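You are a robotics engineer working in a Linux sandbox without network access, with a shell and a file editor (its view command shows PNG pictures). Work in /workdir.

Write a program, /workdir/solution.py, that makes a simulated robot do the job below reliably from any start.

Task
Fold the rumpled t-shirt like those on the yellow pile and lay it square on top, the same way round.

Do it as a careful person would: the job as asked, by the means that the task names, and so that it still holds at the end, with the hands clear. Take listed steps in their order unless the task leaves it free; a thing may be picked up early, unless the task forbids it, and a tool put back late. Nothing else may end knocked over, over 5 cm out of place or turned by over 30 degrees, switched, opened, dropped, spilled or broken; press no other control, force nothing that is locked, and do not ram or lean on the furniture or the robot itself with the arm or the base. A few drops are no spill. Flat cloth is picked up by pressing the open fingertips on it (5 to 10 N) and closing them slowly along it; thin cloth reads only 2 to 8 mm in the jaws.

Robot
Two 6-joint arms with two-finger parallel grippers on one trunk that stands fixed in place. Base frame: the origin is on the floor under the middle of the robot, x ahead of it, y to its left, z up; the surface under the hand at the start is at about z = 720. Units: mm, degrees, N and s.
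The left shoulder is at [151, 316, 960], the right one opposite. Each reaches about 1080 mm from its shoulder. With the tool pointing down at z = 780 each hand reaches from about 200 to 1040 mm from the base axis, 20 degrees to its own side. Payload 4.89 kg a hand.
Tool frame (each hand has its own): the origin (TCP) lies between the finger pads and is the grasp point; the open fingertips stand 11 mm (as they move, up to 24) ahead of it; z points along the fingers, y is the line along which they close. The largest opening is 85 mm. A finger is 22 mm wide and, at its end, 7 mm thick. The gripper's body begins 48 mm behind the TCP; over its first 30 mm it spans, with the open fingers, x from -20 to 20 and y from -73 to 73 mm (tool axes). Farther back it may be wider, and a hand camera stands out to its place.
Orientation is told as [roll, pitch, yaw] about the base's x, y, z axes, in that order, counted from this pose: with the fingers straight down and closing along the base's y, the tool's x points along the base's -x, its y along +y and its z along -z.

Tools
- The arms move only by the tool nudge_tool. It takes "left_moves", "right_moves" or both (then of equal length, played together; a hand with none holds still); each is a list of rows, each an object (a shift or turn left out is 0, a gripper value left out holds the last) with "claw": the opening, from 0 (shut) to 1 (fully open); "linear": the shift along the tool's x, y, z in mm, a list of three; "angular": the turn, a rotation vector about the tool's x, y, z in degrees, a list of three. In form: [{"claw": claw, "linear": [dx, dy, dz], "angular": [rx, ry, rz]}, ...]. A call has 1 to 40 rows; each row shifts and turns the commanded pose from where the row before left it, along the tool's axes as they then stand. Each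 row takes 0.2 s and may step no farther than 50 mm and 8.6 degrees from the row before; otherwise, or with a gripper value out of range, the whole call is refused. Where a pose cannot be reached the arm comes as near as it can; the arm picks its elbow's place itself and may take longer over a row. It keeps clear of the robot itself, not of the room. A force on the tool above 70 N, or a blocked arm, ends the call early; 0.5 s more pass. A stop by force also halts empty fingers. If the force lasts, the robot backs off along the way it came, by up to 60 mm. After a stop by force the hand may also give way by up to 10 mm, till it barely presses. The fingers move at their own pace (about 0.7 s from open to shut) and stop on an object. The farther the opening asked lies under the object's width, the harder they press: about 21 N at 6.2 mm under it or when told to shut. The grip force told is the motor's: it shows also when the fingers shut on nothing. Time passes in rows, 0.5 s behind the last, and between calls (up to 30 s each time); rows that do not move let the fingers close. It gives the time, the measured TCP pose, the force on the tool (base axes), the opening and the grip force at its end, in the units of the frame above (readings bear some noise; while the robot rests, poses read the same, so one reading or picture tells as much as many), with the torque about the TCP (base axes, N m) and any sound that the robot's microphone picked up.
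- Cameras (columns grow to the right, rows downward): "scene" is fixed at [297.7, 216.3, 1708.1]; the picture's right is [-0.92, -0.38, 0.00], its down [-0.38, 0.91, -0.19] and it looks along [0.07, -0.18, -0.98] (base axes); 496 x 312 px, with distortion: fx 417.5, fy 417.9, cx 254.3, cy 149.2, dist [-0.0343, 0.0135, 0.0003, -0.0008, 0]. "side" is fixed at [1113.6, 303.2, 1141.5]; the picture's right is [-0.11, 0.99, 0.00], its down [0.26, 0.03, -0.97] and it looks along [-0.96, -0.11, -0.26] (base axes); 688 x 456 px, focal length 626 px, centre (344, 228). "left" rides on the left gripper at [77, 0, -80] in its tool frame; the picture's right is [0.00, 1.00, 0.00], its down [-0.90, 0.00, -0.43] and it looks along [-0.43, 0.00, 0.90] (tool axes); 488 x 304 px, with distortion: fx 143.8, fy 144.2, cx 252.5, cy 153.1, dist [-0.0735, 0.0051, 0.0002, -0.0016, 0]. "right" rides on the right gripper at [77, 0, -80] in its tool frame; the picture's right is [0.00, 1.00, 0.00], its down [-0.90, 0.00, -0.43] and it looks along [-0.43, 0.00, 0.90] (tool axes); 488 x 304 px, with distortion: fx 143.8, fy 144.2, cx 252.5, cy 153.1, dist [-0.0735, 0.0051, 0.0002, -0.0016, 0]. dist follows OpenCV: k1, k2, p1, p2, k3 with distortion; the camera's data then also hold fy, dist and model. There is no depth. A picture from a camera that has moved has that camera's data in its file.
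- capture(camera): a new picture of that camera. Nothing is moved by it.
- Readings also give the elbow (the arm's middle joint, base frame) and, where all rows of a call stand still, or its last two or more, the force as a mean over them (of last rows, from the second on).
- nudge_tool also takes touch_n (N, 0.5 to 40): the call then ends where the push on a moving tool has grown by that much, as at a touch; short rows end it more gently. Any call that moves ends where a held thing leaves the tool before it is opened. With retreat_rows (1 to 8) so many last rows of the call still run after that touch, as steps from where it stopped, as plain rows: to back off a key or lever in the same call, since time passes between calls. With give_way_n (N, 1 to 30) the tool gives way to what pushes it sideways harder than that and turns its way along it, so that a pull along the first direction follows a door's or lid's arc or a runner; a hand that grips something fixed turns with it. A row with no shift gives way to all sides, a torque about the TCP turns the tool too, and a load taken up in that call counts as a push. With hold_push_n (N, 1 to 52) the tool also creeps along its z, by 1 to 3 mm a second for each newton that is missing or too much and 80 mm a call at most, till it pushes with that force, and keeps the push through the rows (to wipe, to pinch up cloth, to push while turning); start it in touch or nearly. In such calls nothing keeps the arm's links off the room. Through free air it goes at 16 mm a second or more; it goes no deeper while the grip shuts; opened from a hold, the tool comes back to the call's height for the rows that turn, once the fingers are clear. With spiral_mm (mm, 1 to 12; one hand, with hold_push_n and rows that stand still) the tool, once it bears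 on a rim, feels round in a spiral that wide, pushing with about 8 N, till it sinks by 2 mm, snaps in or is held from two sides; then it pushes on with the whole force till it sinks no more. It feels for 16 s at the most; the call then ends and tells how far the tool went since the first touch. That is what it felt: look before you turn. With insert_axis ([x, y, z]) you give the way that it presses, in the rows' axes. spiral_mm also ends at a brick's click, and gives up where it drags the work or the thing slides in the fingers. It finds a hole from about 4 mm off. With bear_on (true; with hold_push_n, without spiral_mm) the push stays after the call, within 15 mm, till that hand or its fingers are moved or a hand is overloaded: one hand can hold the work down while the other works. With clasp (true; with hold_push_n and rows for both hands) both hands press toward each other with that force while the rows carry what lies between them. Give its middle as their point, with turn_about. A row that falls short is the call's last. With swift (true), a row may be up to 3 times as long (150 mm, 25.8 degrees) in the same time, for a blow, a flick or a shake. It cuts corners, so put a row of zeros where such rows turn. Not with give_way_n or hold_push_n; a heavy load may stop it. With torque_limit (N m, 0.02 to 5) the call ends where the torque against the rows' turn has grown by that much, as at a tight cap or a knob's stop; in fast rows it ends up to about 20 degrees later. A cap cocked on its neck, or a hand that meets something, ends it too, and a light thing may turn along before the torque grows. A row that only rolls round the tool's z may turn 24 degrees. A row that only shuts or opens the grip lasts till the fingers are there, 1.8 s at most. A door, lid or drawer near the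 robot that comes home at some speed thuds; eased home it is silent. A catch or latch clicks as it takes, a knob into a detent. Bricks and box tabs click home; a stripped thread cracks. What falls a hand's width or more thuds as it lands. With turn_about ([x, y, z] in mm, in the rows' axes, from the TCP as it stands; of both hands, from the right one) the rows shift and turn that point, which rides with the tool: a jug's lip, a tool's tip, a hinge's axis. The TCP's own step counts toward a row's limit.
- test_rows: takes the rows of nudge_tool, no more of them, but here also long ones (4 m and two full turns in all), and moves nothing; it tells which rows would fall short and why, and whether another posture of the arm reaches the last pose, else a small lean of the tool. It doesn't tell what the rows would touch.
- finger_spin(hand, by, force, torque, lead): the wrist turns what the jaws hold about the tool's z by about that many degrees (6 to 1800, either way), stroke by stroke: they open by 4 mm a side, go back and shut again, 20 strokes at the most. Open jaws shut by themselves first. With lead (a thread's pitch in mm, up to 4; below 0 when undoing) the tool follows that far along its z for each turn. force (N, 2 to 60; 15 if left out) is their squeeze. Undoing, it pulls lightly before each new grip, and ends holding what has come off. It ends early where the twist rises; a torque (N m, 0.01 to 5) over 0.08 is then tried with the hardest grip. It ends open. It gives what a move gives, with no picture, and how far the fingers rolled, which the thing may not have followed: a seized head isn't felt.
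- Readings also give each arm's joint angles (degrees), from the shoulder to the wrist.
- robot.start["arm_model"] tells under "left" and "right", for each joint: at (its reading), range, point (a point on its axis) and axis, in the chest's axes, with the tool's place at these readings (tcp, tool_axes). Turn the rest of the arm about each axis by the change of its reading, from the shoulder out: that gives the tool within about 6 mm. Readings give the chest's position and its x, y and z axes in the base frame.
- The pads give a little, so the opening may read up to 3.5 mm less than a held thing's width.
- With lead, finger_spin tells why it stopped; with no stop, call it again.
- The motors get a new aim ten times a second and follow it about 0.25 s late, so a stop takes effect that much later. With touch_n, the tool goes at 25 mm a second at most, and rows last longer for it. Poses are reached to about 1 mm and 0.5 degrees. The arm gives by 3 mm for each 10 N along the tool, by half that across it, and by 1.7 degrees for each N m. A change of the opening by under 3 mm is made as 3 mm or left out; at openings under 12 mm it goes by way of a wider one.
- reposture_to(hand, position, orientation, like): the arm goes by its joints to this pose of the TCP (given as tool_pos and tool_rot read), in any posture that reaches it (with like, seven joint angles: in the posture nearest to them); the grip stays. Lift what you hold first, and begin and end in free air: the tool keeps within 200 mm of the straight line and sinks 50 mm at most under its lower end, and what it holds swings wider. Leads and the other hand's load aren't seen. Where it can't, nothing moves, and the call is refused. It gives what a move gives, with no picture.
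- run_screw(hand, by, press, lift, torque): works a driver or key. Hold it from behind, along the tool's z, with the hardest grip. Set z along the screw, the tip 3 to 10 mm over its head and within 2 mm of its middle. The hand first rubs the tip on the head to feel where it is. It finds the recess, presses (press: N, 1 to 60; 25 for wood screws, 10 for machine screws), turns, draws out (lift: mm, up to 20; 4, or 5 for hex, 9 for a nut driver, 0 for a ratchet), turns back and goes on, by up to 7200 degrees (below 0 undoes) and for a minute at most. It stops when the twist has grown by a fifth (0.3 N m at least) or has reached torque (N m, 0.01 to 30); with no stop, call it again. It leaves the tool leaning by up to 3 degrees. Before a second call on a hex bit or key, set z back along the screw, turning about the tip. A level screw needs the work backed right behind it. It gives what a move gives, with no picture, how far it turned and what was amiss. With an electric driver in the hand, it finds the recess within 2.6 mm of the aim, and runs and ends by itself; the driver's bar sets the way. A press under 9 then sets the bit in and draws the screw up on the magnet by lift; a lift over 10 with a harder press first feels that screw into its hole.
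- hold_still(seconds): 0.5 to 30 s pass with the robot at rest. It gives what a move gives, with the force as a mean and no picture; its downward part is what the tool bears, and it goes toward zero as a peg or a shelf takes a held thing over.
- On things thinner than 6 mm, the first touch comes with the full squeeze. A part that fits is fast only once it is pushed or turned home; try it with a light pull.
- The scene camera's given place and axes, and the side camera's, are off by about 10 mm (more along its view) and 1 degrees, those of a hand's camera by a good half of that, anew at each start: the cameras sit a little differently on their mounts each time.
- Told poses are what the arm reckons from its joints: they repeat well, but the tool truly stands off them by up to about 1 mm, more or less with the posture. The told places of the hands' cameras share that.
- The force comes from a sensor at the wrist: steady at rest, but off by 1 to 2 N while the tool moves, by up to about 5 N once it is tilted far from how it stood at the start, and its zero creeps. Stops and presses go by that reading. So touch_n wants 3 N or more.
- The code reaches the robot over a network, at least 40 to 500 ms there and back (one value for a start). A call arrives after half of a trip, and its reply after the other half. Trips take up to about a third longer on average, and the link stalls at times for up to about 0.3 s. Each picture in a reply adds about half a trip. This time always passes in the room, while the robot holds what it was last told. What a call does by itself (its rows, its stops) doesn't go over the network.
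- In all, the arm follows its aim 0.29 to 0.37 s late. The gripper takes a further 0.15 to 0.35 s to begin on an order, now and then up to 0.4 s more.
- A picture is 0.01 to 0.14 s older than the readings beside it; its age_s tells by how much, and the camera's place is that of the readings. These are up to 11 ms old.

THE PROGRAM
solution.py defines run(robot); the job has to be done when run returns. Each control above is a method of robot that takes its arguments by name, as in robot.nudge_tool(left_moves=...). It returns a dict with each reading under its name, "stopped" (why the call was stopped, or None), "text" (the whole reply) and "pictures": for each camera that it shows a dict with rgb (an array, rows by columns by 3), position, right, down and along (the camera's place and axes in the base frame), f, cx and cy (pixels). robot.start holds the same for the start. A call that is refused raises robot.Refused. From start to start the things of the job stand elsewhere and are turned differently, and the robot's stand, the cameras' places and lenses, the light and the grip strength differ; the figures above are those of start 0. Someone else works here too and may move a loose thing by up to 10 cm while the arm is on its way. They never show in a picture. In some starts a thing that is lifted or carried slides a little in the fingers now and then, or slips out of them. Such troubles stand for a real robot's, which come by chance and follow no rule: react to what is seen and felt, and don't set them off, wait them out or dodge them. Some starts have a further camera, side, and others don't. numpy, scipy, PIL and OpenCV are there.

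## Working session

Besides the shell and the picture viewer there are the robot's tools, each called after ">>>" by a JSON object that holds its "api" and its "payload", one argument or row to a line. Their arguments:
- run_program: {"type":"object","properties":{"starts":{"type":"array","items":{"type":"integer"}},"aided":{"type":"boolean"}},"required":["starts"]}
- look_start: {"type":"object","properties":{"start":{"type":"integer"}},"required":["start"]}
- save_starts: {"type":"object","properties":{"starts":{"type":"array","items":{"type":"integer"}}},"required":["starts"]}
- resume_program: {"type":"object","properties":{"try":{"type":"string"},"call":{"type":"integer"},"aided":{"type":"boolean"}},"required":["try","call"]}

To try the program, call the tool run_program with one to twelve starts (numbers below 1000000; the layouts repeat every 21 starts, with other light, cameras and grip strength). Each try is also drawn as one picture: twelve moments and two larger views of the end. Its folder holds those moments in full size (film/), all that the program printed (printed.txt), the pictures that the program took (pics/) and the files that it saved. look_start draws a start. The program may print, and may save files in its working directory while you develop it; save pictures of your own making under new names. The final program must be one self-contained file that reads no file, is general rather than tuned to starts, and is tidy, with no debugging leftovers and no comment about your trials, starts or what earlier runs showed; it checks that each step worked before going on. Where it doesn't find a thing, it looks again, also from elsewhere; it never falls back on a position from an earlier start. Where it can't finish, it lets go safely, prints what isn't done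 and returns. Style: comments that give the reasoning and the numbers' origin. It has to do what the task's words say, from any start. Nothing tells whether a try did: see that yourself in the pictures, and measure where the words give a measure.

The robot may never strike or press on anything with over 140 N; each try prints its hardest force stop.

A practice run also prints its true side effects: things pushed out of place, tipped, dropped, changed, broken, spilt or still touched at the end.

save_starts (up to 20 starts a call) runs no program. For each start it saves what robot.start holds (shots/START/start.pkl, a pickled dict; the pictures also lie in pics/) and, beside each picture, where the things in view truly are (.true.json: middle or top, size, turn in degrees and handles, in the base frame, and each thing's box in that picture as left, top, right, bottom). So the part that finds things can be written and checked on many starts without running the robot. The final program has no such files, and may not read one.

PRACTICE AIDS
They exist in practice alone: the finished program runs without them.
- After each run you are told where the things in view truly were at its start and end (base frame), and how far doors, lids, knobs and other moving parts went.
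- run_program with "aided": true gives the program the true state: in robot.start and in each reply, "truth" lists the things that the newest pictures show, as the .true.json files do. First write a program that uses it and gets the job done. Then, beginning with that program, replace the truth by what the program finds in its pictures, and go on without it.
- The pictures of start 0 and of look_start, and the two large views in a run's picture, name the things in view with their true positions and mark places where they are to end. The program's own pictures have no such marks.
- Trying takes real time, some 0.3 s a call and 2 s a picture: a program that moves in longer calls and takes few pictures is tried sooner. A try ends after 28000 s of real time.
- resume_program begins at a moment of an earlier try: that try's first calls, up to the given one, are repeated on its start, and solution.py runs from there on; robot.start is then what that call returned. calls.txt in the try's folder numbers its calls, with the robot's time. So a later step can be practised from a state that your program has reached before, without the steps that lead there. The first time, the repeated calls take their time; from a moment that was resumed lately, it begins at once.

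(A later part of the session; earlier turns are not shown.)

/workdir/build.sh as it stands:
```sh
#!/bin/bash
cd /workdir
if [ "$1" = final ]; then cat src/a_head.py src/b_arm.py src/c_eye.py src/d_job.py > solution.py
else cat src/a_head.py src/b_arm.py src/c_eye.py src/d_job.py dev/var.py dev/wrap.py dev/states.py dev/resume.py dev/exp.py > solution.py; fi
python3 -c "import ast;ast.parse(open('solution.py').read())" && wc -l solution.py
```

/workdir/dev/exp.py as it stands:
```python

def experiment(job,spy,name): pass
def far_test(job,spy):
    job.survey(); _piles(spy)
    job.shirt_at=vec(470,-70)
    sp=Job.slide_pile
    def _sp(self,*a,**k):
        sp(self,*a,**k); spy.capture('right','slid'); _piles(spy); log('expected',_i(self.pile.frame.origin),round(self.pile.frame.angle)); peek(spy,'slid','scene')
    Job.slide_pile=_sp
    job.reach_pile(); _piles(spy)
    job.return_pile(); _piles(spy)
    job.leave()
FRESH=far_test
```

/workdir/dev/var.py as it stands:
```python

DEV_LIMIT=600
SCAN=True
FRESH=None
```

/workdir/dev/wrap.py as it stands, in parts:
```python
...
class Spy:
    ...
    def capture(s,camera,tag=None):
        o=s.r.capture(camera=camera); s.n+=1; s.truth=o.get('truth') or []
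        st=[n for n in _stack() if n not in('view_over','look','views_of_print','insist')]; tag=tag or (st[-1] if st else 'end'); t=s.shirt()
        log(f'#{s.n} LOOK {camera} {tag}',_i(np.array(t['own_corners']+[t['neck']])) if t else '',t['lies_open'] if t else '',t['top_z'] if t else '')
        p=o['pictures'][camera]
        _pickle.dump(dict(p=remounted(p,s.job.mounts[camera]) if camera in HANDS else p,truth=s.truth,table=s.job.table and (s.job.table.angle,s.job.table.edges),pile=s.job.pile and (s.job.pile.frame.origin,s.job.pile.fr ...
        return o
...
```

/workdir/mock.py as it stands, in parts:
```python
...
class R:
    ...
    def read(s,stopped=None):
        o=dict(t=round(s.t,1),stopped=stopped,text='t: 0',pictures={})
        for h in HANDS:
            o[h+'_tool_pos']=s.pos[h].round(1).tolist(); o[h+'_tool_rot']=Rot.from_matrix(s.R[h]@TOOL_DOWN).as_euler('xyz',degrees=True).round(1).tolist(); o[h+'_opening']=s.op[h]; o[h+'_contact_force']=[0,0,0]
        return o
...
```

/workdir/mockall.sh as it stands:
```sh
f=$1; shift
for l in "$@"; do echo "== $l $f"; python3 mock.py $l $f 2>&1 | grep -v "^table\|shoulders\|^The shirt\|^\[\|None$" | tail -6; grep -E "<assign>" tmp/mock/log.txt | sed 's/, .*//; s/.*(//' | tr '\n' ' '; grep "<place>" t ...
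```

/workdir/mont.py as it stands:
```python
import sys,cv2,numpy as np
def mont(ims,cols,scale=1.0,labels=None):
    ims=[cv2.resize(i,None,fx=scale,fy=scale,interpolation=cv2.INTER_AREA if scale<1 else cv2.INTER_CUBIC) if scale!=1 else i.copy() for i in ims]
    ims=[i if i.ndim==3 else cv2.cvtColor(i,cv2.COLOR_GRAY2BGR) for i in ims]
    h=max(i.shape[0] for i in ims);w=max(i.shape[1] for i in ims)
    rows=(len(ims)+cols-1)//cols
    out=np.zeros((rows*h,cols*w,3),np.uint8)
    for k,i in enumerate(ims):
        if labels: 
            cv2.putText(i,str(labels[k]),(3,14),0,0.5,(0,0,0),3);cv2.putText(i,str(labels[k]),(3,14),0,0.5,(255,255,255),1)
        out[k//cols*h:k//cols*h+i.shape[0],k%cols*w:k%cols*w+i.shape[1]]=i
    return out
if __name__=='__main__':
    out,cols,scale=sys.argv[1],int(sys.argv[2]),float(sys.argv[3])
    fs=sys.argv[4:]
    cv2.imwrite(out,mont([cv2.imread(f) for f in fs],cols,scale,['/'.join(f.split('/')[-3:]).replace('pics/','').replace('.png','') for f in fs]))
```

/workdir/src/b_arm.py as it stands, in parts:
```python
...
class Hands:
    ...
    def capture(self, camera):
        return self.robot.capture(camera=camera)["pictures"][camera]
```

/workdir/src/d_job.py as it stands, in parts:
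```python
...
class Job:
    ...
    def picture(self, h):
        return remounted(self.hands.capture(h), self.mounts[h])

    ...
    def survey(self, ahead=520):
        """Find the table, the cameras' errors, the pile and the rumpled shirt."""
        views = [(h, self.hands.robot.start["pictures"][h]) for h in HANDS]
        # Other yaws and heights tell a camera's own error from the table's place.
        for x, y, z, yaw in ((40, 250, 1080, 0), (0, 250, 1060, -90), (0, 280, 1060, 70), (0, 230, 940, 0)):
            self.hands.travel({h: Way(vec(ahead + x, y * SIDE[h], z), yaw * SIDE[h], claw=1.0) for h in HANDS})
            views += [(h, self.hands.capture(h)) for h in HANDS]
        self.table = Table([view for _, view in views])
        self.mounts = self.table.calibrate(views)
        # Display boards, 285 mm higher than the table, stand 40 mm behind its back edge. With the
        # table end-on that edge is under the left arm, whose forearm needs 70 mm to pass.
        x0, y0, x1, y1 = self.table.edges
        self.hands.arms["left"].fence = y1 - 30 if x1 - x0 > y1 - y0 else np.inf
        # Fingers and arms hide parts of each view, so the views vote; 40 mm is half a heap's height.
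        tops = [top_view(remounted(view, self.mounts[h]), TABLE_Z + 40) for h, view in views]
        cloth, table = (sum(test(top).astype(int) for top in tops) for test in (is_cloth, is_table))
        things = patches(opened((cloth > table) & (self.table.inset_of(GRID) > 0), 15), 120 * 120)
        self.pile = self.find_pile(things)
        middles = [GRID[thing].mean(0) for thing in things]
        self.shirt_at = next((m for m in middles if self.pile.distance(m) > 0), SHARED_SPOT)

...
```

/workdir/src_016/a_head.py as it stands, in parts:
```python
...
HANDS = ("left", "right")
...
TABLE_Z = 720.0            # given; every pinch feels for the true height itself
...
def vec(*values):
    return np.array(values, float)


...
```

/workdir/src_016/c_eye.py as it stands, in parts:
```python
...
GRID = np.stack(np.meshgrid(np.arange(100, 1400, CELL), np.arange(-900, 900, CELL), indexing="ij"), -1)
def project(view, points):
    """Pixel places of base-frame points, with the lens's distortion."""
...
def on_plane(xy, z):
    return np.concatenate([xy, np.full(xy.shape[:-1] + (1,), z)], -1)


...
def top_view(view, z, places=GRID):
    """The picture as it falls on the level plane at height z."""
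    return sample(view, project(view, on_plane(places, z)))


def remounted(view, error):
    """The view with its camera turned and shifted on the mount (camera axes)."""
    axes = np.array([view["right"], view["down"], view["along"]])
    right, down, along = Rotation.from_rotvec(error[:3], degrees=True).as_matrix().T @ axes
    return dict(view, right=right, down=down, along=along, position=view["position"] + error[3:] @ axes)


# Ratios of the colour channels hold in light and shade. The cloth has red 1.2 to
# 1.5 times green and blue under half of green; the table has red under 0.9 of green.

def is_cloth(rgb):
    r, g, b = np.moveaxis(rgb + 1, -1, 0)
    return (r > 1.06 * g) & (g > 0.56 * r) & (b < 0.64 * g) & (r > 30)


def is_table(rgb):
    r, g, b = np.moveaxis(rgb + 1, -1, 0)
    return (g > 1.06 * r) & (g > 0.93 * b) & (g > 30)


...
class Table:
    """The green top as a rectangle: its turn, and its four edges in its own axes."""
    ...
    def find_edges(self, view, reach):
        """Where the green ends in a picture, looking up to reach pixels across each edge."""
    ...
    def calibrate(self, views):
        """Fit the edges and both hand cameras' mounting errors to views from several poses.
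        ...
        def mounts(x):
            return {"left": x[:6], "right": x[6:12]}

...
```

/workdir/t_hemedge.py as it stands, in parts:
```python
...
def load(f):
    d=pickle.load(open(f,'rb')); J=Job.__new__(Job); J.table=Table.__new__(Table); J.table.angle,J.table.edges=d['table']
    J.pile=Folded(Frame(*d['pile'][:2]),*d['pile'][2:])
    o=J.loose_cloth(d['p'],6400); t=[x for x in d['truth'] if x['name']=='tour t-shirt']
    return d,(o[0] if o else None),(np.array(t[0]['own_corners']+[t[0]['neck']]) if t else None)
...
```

>>> {"api": "run_program", "payload": {
  "starts": [4,8],
  "aided": true
}}

```text
start 4: the program ran to its end; ended at 91 s after 39 calls; force stops 0; side effects: none; picture: runs/018_start4/film.png
truly, at the start (base frame, mm): tour t-shirt middle [527.0, -144.0, 757.0], its own corners (two of the hem, then the upper outer ends) [[612.0, -136.0, 722.0], [526.0, -172.0, 722.0], [491.0, -48.0, 721.0], [599.0, -206.0, 721.0]], the middle of its top edge [428.0, -95.0, 727.0], 17% lying open
truly, at the end (base frame, mm): tour t-shirt middle [527.0, -144.0, 757.0], its own corners (two of the hem, then the upper outer ends) [[612.0, -136.0, 722.0], [526.0, -172.0, 722.0], [491.0, -48.0, 721.0], [599.0, -206.0, 721.0]], the middle of its top edge [428.0, -95.0, 727.0], 17% lying open

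start 8: the program ran to its end; ended at 79 s after 39 calls; force stops 0; side effects: none; picture: runs/018_start8/film.png
truly, at the start (base frame, mm): tour t-shirt middle [467.0, -234.0, 757.0], its own corners (two of the hem, then the upper outer ends) [[548.0, -261.0, 722.0], [455.0, -259.0, 722.0], [472.0, -132.0, 721.0], [508.0, -319.0, 721.0]], the middle of its top edge [396.0, -149.0, 727.0], 17% lying open
truly, at the end (base frame, mm): tour t-shirt middle [467.0, -234.0, 757.0], its own corners (two of the hem, then the upper outer ends) [[548.0, -261.0, 722.0], [455.0, -259.0, 722.0], [472.0, -132.0, 721.0], [508.0, -319.0, 721.0]], the middle of its top edge [396.0, -149.0, 727.0], 17% lying open
```

```bash
cd /workdir; for s in 4 8; do sed -n '/<survey>/,$p' runs/018_start$s/log.txt | grep -v "LOOK" | cut -c1-200; done; python3 v.py tmp/a.png 4 0.9 raw runs/018_start{4,8}/look_*_{slid_right,check_pile*,pile_outline*}.pkl; ls runs/018_start4
```

```text
  <survey> (np.float64(0.0), '[311,-371,1347,332]', {'left': [0.6, 0.1, 0.2, -1.1, -3.9, 0.5], 'right': [0.4, 0.3, -0.4, 5.6, 3.6, 1.3]}, 'pile', '[1075,-77]', np.float64(81.6), 234, 214, np.float64(7
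PILE [('[1073,-74,772]', -9.0), ('[1078,-77,751]', -8.0), ('[1087,-71,730]', -10.0)]
#17 view_over.travel.move[1] t=31.1 w=45  l:[379,262,1084][0,0,0] o85.3 F[0,0,0] r:[948,-120,978][4,20,-148] o85.3 F[-1,1,0]
  <box> [1076,-77] 81.8 234 214 out 4 widths [197,210,217,218]
  <check_pile> ('[1076,-77]', np.float64(81.8), 234, 214, np.float64(776.0), '[-25,10]')
#19 slide_pile.travel.move[18] t=35.7 w=49  l:[379,262,1084][0,0,0] o85.3 F[0,0,0] r:[984,-64,916][1,-32,-9] o85.3 F[-2,2,0]
#20 _sp.slide_pile.move[5] t=37.4 w=51  r:[1014,-68,797][1,-32,-9] o85.3 F[-2,2,2]
#21 _sp.slide_pile.move[40] t=46.1 w=74  r:[823,38,790][0,-31,-34] o85.5 F[6,-6,27]
#22 _sp.slide_pile.move[16] t=50.0 w=84  r:[751,111,790][0,-30,-45] o85.5 F[4,-6,23]
#23 _sp.slide_pile.move[4] t=51.5 w=87  r:[698,152,914][0,-30,-45] o85.3 F[-2,2,0]
PILE [('[794,70,772]', -45.0), ('[790,68,751]', -44.0), ('[800,68,730]', -47.0)]
expected [780,71] 45
#26 view_over.travel.move[18] t=56.1 w=92  l:[678,121,978][-4,19,142] o85.3 F[-1,0,0] r:[380,-439,1086][0,0,0] o85.3 F[0,0,0]
  <box> [794,68] 44.9 234 214 out 2 widths [196,207,214,216]
  <check_pile> ('[794,68]', np.float64(44.9), 234, 214, np.float64(776.0), '[-23,10]')
PILE [('[794,70,772]', -45.0), ('[790,68,751]', -44.0), ('[800,68,730]', -47.0)]
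#28 view_over.travel.move[1] t=57.3 w=94  l:[690,117,978][-5,19,141] o85.3 F[0,1,0] r:[380,-440,1084][0,0,0] o85.3 F[0,0,0]
  <box> [789,69] 44.4 218 197 out 3 widths [183,194,200,199]
#30 slide_pile.travel.move[36] t=65.6 w=106  l:[380,263,1084][0,0,0] o85.3 F[0,0,0] r:[662,194,856][0,-30,-45] o85.3 F[-2,2,1]
#31 _sp.slide_pile.move[5] t=67.3 w=108  r:[690,171,740][0,-30,-46] o85.3 F[-2,2,1]
#32 _sp.slide_pile.move[40] t=76.0 w=129  r:[875,-15,740][0,-30,-19] o86.3 F[-6,3,6]
#33 _sp.slide_pile.move[15] t=79.7 w=138  r:[964,-60,740][0,-30,-8] o86.3 F[-5,2,4]
#34 _sp.slide_pile.move[4] t=81.2 w=140  r:[915,-54,866][0,-30,-8] o85.3 F[-2,1,0]
PILE [('[1076,-65,772]', -15.0), ('[1085,-68,751]', -14.0), ('[1085,-65,730]', -15.0)]
expected [1076,-77] 82
#37 view_over.travel.move[20] t=86.2 w=146  l:[380,262,1084][0,0,0] o85.3 F[0,1,-1] r:[946,-121,979][4,20,-149] o85.3 F[-1,1,0]
  <box> [1072,-70] 75.7 219 199 out 3 widths [184,194,200,202]
PILE [('[1076,-65,772]', -15.0), ('[1085,-68,751]', -14.0), ('[1085,-65,730]', -15.0)]
#39 leave.travel.move[19] t=91.2 w=151  l:[380,262,1084][0,0,0] o85.3 F[0,-1,0] r:[380,-439,1084][0,0,0] o85.3 F[0,0,0]
  <survey> (np.float64(0.1), '[310,-373,1396,331]', {'left': [0.0, 0.0, 0.0, 0.0, 0.0, 0.0], 'right': [0.6, 0.1, -0.1, 0.6, 2.2, -10.2]}, 'pile', '[995,-92]', np.float64(103.9), 238, 216, np.float64(7
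PILE [('[991,-91,772]', 14.0), ('[986,-91,751]', 16.0), ('[990,-83,730]', 13.0)]
#17 view_over.travel.move[1] t=27.3 w=44  l:[381,261,1084][0,0,0] o85.3 F[1,0,0] r:[887,-130,979][4,19,-148] o85.3 F[-1,0,-1]
  <box> [995,-91] 103.6 237 217 out 2 widths [198,213,218,219]
  <check_pile> ('[995,-91]', np.float64(103.6), 237, 217, np.float64(768.0), '[-25,9]')
#19 slide_pile.travel.move[21] t=32.6 w=50  l:[381,261,1084][0,0,0] o85.3 F[1,0,0] r:[906,-113,909][0,-30,14] o85.3 F[-2,0,0]
#20 _sp.slide_pile.move[5] t=34.3 w=53  r:[934,-106,793][0,-30,14] o85.7 F[-6,-1,7]
#21 _sp.slide_pile.move[40] t=43.0 w=76  r:[761,-8,791][0,-31,-39] o85.7 F[4,-13,28]
#22 _sp.slide_pile.move[4] t=44.7 w=81  r:[746,12,791][0,-30,-45] o85.7 F[3,-13,25]
#23 _sp.slide_pile.move[4] t=46.2 w=83  r:[697,50,906][0,-30,-46] o85.3 F[-2,-2,-1]
PILE [('[789,-29,772]', -43.0), ('[785,-31,751]', -42.0), ('[794,-31,730]', -45.0)]
expected [780,-31] 45
#26 view_over.travel.move[13] t=49.8 w=88  l:[381,261,1084][0,0,0] o85.3 F[0,0,0] r:[681,-86,979][4,19,-139] o85.3 F[-1,0,-1]
  <box> [791,-32] 46.3 240 215 out 3 widths [197,212,217,217]
  <check_pile> ('[791,-32]', np.float64(46.3), 240, 215, np.float64(768.0), '[-23,10]')
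PILE [('[789,-29,772]', -43.0), ('[785,-31,751]', -42.0), ('[794,-31,730]', -45.0)]
#28 view_over.travel.move[1] t=51.0 w=90  l:[380,262,1084][0,0,0] o85.3 F[0,0,0] r:[689,-85,978][4,20,-139] o85.3 F[-1,1,0]
  <box> [786,-33] 46.5 222 201 out 3 widths [183,199,203,201]
#30 slide_pile.travel.move[14] t=54.8 w=94  l:[380,262,1084][0,0,0] o85.3 F[0,0,0] r:[661,87,859][0,-30,-44] o85.3 F[-2,-2,-1]
#31 _sp.slide_pile.move[5] t=56.5 w=96  r:[683,66,739][0,-30,-44] o85.3 F[-2,-1,0]
#32 _sp.slide_pile.move[40] t=65.3 w=117  r:[851,-106,740][0,-30,5] o86.4 F[-5,0,4]
#33 _sp.slide_pile.move[5] t=67.0 w=121  r:[882,-115,740][0,-30,12] o86.4 F[-5,1,4]
#34 _sp.slide_pile.move[4] t=68.5 w=123  r:[836,-127,867][0,-30,12] o85.3 F[-1,0,-1]
PILE [('[989,-76,772]', 6.0), ('[984,-75,751]', 7.0), ('[987,-69,730]', 5.0)]
expected [995,-91] 102
#37 view_over.travel.move[23] t=74.0 w=129  l:[380,261,1084][0,0,0] o85.3 F[0,0,0] r:[887,-129,979][4,19,-147] o85.3 F[-1,0,0]
  <box> [988,-78] 95.6 222 202 out 3 widths [185,199,201,203]
PILE [('[989,-76,772]', 6.0), ('[984,-75,751]', 7.0), ('[987,-69,730]', 5.0)]
#39 leave.travel.move[19] t=78.9 w=133  l:[379,260,1084][0,0,0] o85.3 F[0,0,0] r:[378,-439,1082][0,0,0] o85.3 F[0,0,0]
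calls.txt
film
film.png
log.txt
look_002_survey_left.pkl
look_003_survey_right.pkl
look_005_survey_left.pkl
look_006_survey_right.pkl
look_008_survey_left.pkl
look_009_survey_right.pkl
look_011_survey_left.pkl
look_012_survey_right.pkl
look_014_find_pile_left.pkl
look_016_find_pile_right.pkl
look_018_check_pile_right.pkl
look_024_slid_right.pkl
look_025_slid_scene.pkl
look_027_check_pile_left.pkl
look_029_pile_outline_left.pkl
look_035_slid_right.pkl
look_036_slid_scene.pkl
look_038_pile_outline_right.pkl
pics
printed.txt
solution.py
```

View /workdir/tmp/a.png

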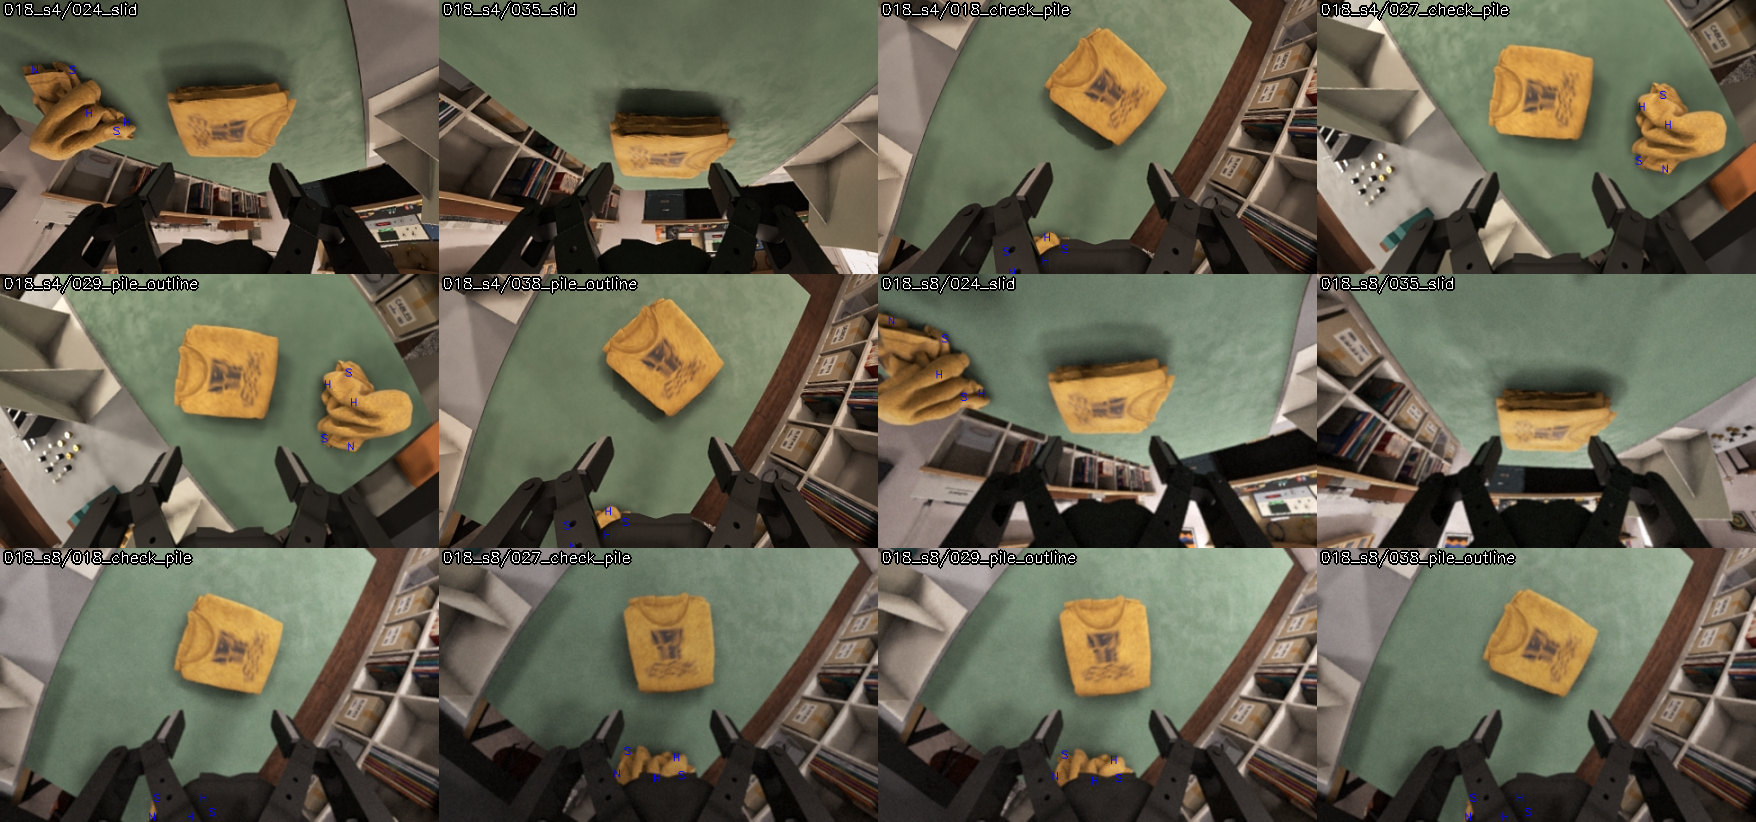

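```bash
cd /workdir; python3 - <<'E'
import sys,pickle,glob,cv2,numpy as np
exec(''.join(open('/workdir/src/'+f).read() for f in('a_head.py','b_arm.py','c_eye.py')))
from mont import mont
ims=[]
for f in sorted(glob.glob('runs/018_start8/look_0*survey*')):
    d=pickle.load(open(f,'rb')); im=d['p']['rgb']; m=is_table(im.astype(np.float32))
    o=im[...,::-1].copy(); ims.append(np.vstack([o,np.where(m[...,None],o,0)]))
cv2.imwrite('tmp/a.png',mont(ims,4,0.9,['']*8))
rows=[]
for f in sorted(glob.glob('runs/0*/look_011_survey*')+glob.glob('runs/0*/look_012_survey*')):
    d=pickle.load(open(f,'rb')); v=d['p']
    t=top_view(v,TABLE_Z); c=v['position'][:2]
    sel=(np.linalg.norm(GRID-c-(60,0),axis=-1)<120); px=t[sel]; px=px[~is_cloth(px)&(px[:,1]>50)]
    if len(px)<500: continue
    r,g,b=np.median(px,0); rows.append((round(g/r,2),round(g/b,2),int(g),f[5:]))
rows.sort(); print(len(rows)); 
seen=set()
for r in rows[:40]:
    k=r[3].split('start')[1]
    if k not in seen: print(r); seen.add(k)
print(sorted(rows,key=lambda r:r[1])[:3])
E
grep -h "<survey>" runs/0{09,16}*/log.txt | grep -c "0.0, 0.0, 0.0, 0.0"
```

```text
84
(np.float32(0.95), np.float32(1.37), 100, '009_start69/look_012_survey_right.pkl')
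(np.float32(0.99), np.float32(1.32), 104, '008_start6/look_012_survey_right.pkl')
(np.float32(1.02), np.float32(1.26), 98, '018_start8/look_011_survey_left.pkl')
(np.float32(1.03), np.float32(1.25), 95, '016_start86/look_012_survey_right.pkl')
(np.float32(1.05), np.float32(1.29), 117, '016_start89/look_011_survey_left.pkl')
(np.float32(1.05), np.float32(1.32), 102, '016_start97/look_012_survey_right.pkl')
(np.float32(1.06), np.float32(1.32), 125, '009_start74/look_012_survey_right.pkl')
(np.float32(1.07), np.float32(1.28), 97, '008_start2/look_012_survey_right.pkl')
(np.float32(1.08), np.float32(1.27), 103, '017_start4/look_012_survey_right.pkl')
(np.float32(1.09), np.float32(1.26), 167, '016_start89/look_012_survey_right.pkl')
(np.float32(1.1), np.float32(1.18), 103, '016_start104/look_011_survey_left.pkl')
(np.float32(1.1), np.float32(1.24), 159, '016_start93/look_012_survey_right.pkl')
(np.float32(1.1), np.float32(1.27), 149, '009_start78/look_012_survey_right.pkl')
(np.float32(1.11), np.float32(1.21), 98, '017_start8/look_012_survey_right.pkl')
(np.float32(1.11), np.float32(1.25), 84, '009_start76/look_012_survey_right.pkl')
(np.float32(1.11), np.float32(1.25), 138, '009_start78/look_011_survey_left.pkl')
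(np.float32(1.11), np.float32(1.26), 154, '009_start81/look_012_survey_right.pkl')
(np.float32(1.12), np.float32(1.18), 90, '009_start69/look_011_survey_left.pkl')
(np.float32(1.12), np.float32(1.18), 104, '008_start19/look_011_survey_left.pkl')
(np.float32(1.12), np.float32(1.21), 103, '009_start80/look_011_survey_left.pkl')
(np.float32(1.12), np.float32(1.27), 108, '016_start97/look_011_survey_left.pkl')
(np.float32(1.13), np.float32(1.23), 86, '008_start13/look_012_survey_right.pkl')
(np.float32(1.13), np.float32(1.3), 120, '016_start84/look_012_survey_right.pkl')
(np.float32(1.14), np.float32(1.17), 109, '008_start6/look_011_survey_left.pkl')
(np.float32(1.14), np.float32(1.18), 97, '008_start0/look_011_survey_left.pkl')
(np.float32(1.14), np.float32(1.2), 97, '009_start83/look_011_survey_left.pkl')
(np.float32(1.14), np.float32(1.21), 103, '008_start1/look_011_survey_left.pkl')
(np.float32(1.14), np.float32(1.25), 111, '008_start14/look_012_survey_right.pkl')
(np.float32(1.14), np.float32(1.26), 92, '016_start84/look_011_survey_left.pkl')
(np.float32(1.14), np.float32(1.27), 117, '016_start93/look_011_survey_left.pkl')
(np.float32(1.15), np.float32(1.13), 101, '016_start103/look_011_survey_left.pkl')
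(np.float32(1.15), np.float32(1.18), 110, '008_start3/look_011_survey_left.pkl')
(np.float32(1.15), np.float32(1.21), 123, '008_start5/look_011_survey_left.pkl')
(np.float32(1.15), np.float32(1.24), 110, '016_start85/look_011_survey_left.pkl')
[(np.float32(1.16), np.float32(1.02), 134, '016_start104/look_012_survey_right.pkl'), (np.float32(1.26), np.float32(1.04), 140, '009_start79/look_012_survey_right.pkl'), (np.float32(1.24), np.float32(1.08), 110, '016_start100/look_012_survey_right.pkl')]
0
```

View /workdir/tmp/a.png

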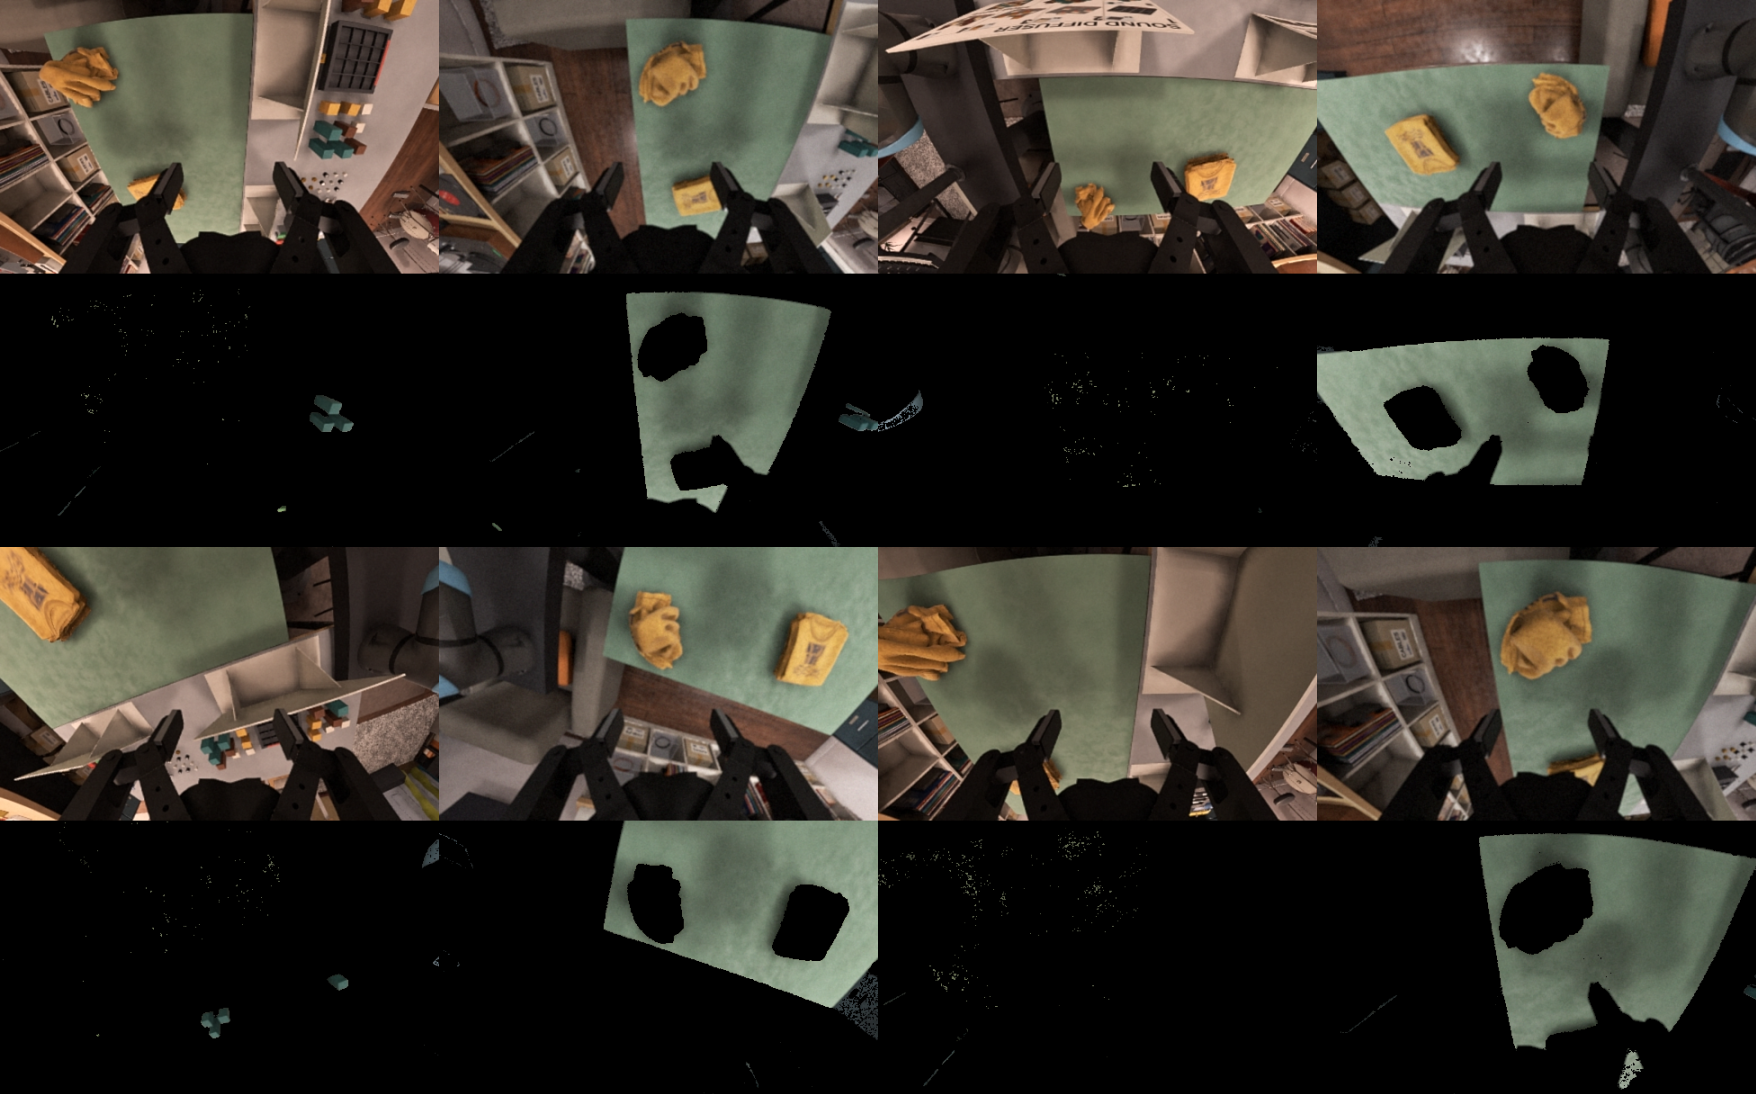

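```bash
cd /workdir; cat > t_wb.py <<'E'
import sys,pickle,glob,cv2,numpy as np
exec(''.join(open('/workdir/src/'+f).read() for f in('a_head.py','b_arm.py','c_eye.py')))
out=[]
for d in sorted(glob.glob('runs/009_*')+glob.glob('runs/016_*')+glob.glob('runs/018_*')+glob.glob('runs/008_*')):
  for h in HANDS:
    T=[];C=[]
    for f in sorted(glob.glob(d+f'/look_*_{h}.pkl')):
        im=pickle.load(open(f,'rb'))['p']['rgb'][::2,::2].astype(np.float32)+1; r,g,b=np.moveaxis(im,-1,0)
        m=(g*g>1.12*r*b)&(b>0.64*g)&(g>50)&(g>0.93*b)
        c=(b<0.55*g)&(r>g)&(g>0.56*r)&(r>90)
        T.append((np.median((g/r)[m]),np.median((g/b)[m]),np.median((g*g/r/b)[m]),m.mean())); C.append((np.median((r/g)[c]),np.median((b/g)[c])) if c.sum()>100 else (np.nan,np.nan))
    T=np.array(T);C=np.array(C)
    if len(T): out.append((np.median(T[:,0]),d[5:],h,T,C))
out.sort(key=lambda o:o[0])
for _,d,h,T,C in out[:10]+out[40:43]+out[-6:]:
    print(d,h[0],'g/r %.2f [%.2f %.2f] g/b %.2f [%.2f %.2f] G %.2f [%.2f] share min %.2f | cloth r/g %.2f [%.2f %.2f] b/g %.2f'%(np.median(T[:,0]),T[:,0].min(),T[:,0].max(),np.median(T[:,1]),T[:,1].min(),T[:,1].max(),np.median(T[:,2]),T[:,2].min(),T[:,3].min(),np.nanmedian(C[:,0]),np.nanmin(C[:,0]),np.nanmax(C[:,0]),np.nanmedian(C[:,1])))
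A=np.vstack([o[3] for o in out]);B=np.vstack([o[4] for o in out])
print(np.percentile(A,[0,1,50,99,100],axis=0).round(2)); print(np.nanpercentile(B,[0,1,50,99,100],axis=0).round(2))
print(np.nanpercentile(B*np.c_[A[:,0]/np.median(A[:,0]),A[:,1]/np.median(A[:,1])],[0,1,50,99,100],axis=0).round(2))
E
python3 t_wb.py
```

```text
018_start8 l g/r 1.02 [1.02 1.03] g/b 1.27 [1.26 1.27] G 1.30 [1.29] share min 0.24 | cloth r/g 1.52 [1.43 1.60] b/g 0.48
016_start89 l g/r 1.06 [1.06 1.07] g/b 1.26 [1.26 1.27] G 1.34 [1.33] share min 0.23 | cloth r/g 1.43 [1.38 1.50] b/g 0.50
016_start89 r g/r 1.09 [1.08 1.09] g/b 1.25 [1.25 1.25] G 1.36 [1.35] share min 0.29 | cloth r/g 1.27 [1.25 1.33] b/g 0.50
016_start93 r g/r 1.09 [1.08 1.09] g/b 1.24 [1.23 1.24] G 1.35 [1.33] share min 0.27 | cloth r/g 1.28 [1.26 1.31] b/g 0.51
018_start4 r g/r 1.09 [1.08 1.10] g/b 1.27 [1.26 1.28] G 1.39 [1.37] share min 0.26 | cloth r/g 1.43 [1.36 1.49] b/g 0.50
009_start69 r g/r 1.09 [1.09 1.11] g/b 1.24 [1.24 1.24] G 1.36 [1.35] share min 0.28 | cloth r/g 1.40 [1.35 1.45] b/g 0.48
009_start78 r g/r 1.11 [1.10 1.11] g/b 1.26 [1.25 1.26] G 1.39 [1.38] share min 0.32 | cloth r/g 1.29 [1.26 1.32] b/g 0.49
009_start78 l g/r 1.11 [1.10 1.11] g/b 1.23 [1.22 1.24] G 1.36 [1.35] share min 0.22 | cloth r/g 1.35 [1.27 1.47] b/g 0.50
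009_start81 r g/r 1.11 [1.10 1.11] g/b 1.24 [1.24 1.25] G 1.38 [1.37] share min 0.31 | cloth r/g 1.30 [1.27 1.45] b/g 0.50
016_start84 r g/r 1.11 [1.11 1.11] g/b 1.30 [1.29 1.30] G 1.44 [1.43] share min 0.34 | cloth r/g 1.36 [1.34 1.43] b/g 0.47
009_start79 l g/r 1.18 [1.17 1.18] g/b 1.08 [1.08 1.09] G 1.27 [1.26] share min 0.19 | cloth r/g 1.38 [1.35 1.39] b/g 0.53
016_start103 l g/r 1.18 [1.17 1.18] g/b 1.10 [1.10 1.11] G 1.30 [1.29] share min 0.24 | cloth r/g 1.34 [1.27 1.40] b/g 0.53
008_start7 l g/r 1.18 [1.17 1.18] g/b 1.16 [1.16 1.17] G 1.37 [1.36] share min 0.22 | cloth r/g 1.38 [1.34 1.40] b/g 0.52
009_start66 r g/r 1.23 [1.22 1.23] g/b 1.14 [1.14 1.14] G 1.39 [1.39] share min 0.29 | cloth r/g 1.28 [1.26 1.31] b/g 0.52
016_start91 r g/r 1.23 [1.23 1.24] g/b 1.17 [1.17 1.17] G 1.44 [1.44] share min 0.35 | cloth r/g 1.20 [1.18 1.25] b/g 0.52
008_start19 r g/r 1.23 [1.23 1.24] g/b 1.15 [1.15 1.16] G 1.42 [1.41] share min 0.32 | cloth r/g 1.23 [1.22 1.27] b/g 0.52
009_start66 l g/r 1.25 [1.24 1.25] g/b 1.10 [1.09 1.10] G 1.36 [1.36] share min 0.22 | cloth r/g 1.30 [1.28 1.34] b/g 0.54
009_start79 r g/r 1.25 [1.25 1.27] g/b 1.05 [1.05 1.05] G 1.32 [1.30] share min 0.27 | cloth r/g 1.24 [1.20 1.32] b/g 0.54
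009_start63 r g/r 1.29 [1.28 1.29] g/b 1.12 [1.12 1.13] G 1.45 [1.44] share min 0.35 | cloth r/g 1.18 [1.16 1.27] b/g 0.53
[[1.02 1.01 1.15 0.18]
 [1.06 1.01 1.15 0.21]
 [1.17 1.17 1.37 0.36]
 [1.26 1.29 1.45 0.57]
 [1.29 1.3  1.45 0.6 ]]
[[1.16 0.46]
 [1.19 0.47]
 [1.35 0.51]
 [1.47 0.54]
 [1.6  0.54]]
[[1.16 0.46]
 [1.18 0.48]
 [1.35 0.51]
 [1.42 0.55]
 [1.48 0.57]]
```

```bash
cd /workdir; python3 - <<'E'
p='src/c_eye.py'; s=open(p).read()
def rep(a,b):
    global s
    assert s.count(a)==1,(s.count(a),a); s=s.replace(a,b)
rep('''# Ratios of the colour channels hold in light and shade. The cloth has red 1.2 to
# 1.5 times green and blue under half of green; the table has red under 0.9 of green.
''','''def balanced(view):
    """The view without its camera's colour cast: the table's red and blue are set to 0.85 of its green."""
    rgb = view["rgb"] + 1.0
    r, g, b = np.moveaxis(rgb, -1, 0)
    # Warm or cold, a cast leaves the green of a grey between its red and its blue.
    table = rgb[(g * g > 1.1 * r * b) & (b > 0.64 * g) & (g > 50)]
    if len(table) < 0.1 * g.size:
        return view
    gains = vec(0.85, 1, 0.85) / np.median(table / table[:, 1:2], 0)
    return dict(view, rgb=np.clip(np.round(view["rgb"] * gains), 0, 255).astype(np.uint8))


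# Ratios of the colour channels hold in light and shade. The cloth has red 1.2 to
# 1.5 times green and blue about half of green.
''')
open(p,'w').write(s)
p='src/d_job.py'; s=open(p).read()
rep('return remounted(self.hands.capture(h), self.mounts[h])','return remounted(balanced(self.hands.capture(h)), self.mounts[h])')
rep('views = [(h, self.hands.robot.start["pictures"][h]) for h in HANDS]','views = [(h, balanced(self.hands.robot.start["pictures"][h])) for h in HANDS]')
rep('views += [(h, self.hands.capture(h)) for h in HANDS]','views += [(h, balanced(self.hands.capture(h))) for h in HANDS]')
open(p,'w').write(s)
E
sed -i 's/dict(p=remounted(p,s.job.mounts\[camera\])/dict(p=remounted(balanced(p),s.job.mounts[camera])/' dev/wrap.py
cat > t_cal2.py <<'E'
import sys,pickle,glob,cv2,numpy as np
exec(''.join(open('/workdir/src/'+f).read() for f in('a_head.py','b_arm.py','c_eye.py')))
for d in sys.argv[1:]:
    fs=sorted(glob.glob(d+'/look_0*_survey_*.pkl'))[:8]
    V=[(f.split('_')[-1][:-4],pickle.load(open(f,'rb'))['p']) for f in fs]
    res=[]
    for fn in (lambda v:v,balanced):
        W=[(h,fn(v)) for h,v in V]; T=Table([v for _,v in W]); m=T.calibrate(W)
        n=[sum(len(T.find_edges(remounted(v,m[h]),2.5)) for h,v in W if h==k) for k in HANDS]; res.append((T.edges.round(),m,n))
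    # shift of a table point seen from above
    def sh(h):
        v=[v for k,v in V if k==h][0]; P=on_plane(v['position'][:2]+vec(50,0),720)
        return np.round(np.linalg.norm(project(remounted(v,res[0][1][h]),P)-project(remounted(v,res[1][1][h]),P))*(v['position'][2]-720)/v['f'],1)
    print(d[5:],res[1][0],res[0][2],res[1][2],[float(sh(h)) for h in HANDS])
E
python3 t_cal2.py runs/018* runs/016* runs/009_start{63,69,79,74}
```

```text
018_start4 [ 311. -372. 1396.  332.] [508, 519] [544, 637] [0.3, 0.2]
018_start8 [ 310. -372. 1396.  332.] [0, 626] [497, 639] [4.8, 0.1]
016_start100 [ 179. -912.  880.  337.] [518, 546] [517, 519] [0.1, 0.4]
016_start103 [ 230. -860.  933.  390.] [595, 556] [594, 533] [0.0, 0.3]
016_start104 [ 229. -858.  932.  392.] [491, 539] [541, 527] [0.1, 0.7]
016_start84 [ 179. -810.  881.  439.] [502, 451] [551, 531] [0.1, 1.0]
016_start85 [ 228. -808.  929.  439.] [536, 486] [542, 500] [0.1, 0.7]
016_start86 [ 228. -863.  931.  386.] [583, 528] [583, 558] [0.1, 0.7]
016_start87 [ 227. -859.  931.  394.] [547, 478] [551, 473] [0.2, 0.1]
016_start89 [ 228. -859.  931.  392.] [252, 335] [585, 546] [0.1, 0.7]
016_start91 [ 152. -860.  830.  386.] [495, 546] [510, 540] [0.0, 1.5]
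016_start93 [ 178. -911.  880.  338.] [480, 292] [544, 516] [0.3, 0.8]
016_start97 [ 181. -908.  881.  339.] [524, 524] [557, 551] [0.2, 0.1]
016_start98 [ 227. -810.  928.  438.] [566, 558] [564, 543] [0.0, 0.1]
009_start63 [ 181. -809.  882.  438.] [286, 339] [564, 572] [0.3, 0.5]
009_start69 [ 178. -912.  880.  341.] [464, 361] [496, 488] [0.3, 0.7]
009_start79 [ 179. -908.  881.  341.] [481, 567] [476, 522] [0.1, 0.4]
009_start74 [ 228. -858.  930.  390.] [579, 527] [574, 532] [0.1, 0.3]
```

```bash
cd /workdir; sed -i '/^FRESH=far_test/d' dev/exp.py; sed -i 's/DEV_LIMIT=600/DEV_LIMIT=850/' dev/var.py; ./build.sh; bash mockall.sh 1 16 17 8 7
```

```text
1607 solution.py
== 16 1
241 None [24.0, 1.0, 0.94, 0.02, 0.01, 0.0, 0.63, 0.9, 0.44, 0.29]
cpu 9.5 t 247
301 277 277 204 204 215 215 91 91 70 49  ([715,0], 0) ([540,255], 90) ([540,-255], -90) ([715,0], 0) ([758,0], 0)
== 17 1
241 None [24.0, 1.0, 0.94, -0.27, 0.04, 0.0, 1.17, 0.45, 0.77, 0.88]
cpu 8.8 t 248
301 289 264 206 206 177 177 90 60 68 51  ([715,10], 0) ([540,295], 90) ([540,-215], -90) ([715,0], 0) ([758,70], 0)
== 8 1
pile [782. -44.] 51
pile [761. -27.] 45
291 None [26.0, 0.99, 0.95, -0.1, -0.06, 0.0, 0.41, -1.0, 0.41, 0.41]
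pile [958. -97.] 96
pile [990. -92.] 104
cpu 11.0 t 321
320 301 250 157 157 116 116 56 71 70 55  ([715,-90], 0) ([540,-335], -90) ([540,175], 90) ([715,-90], 0) ([798,-80], 0)
== 7 1
241 None [24.0, 1.0, 0.94, -0.03, 0.03, 0.0, 0.78, 0.74, 0.52, 0.76]
cpu 10.3 t 248
301 289 267 213 213 156 156 69 52 70 64  ([725,30], 0) ([550,295], 90) ([550,-225], -90) ([715,30], 0) ([734,22], -10)
```

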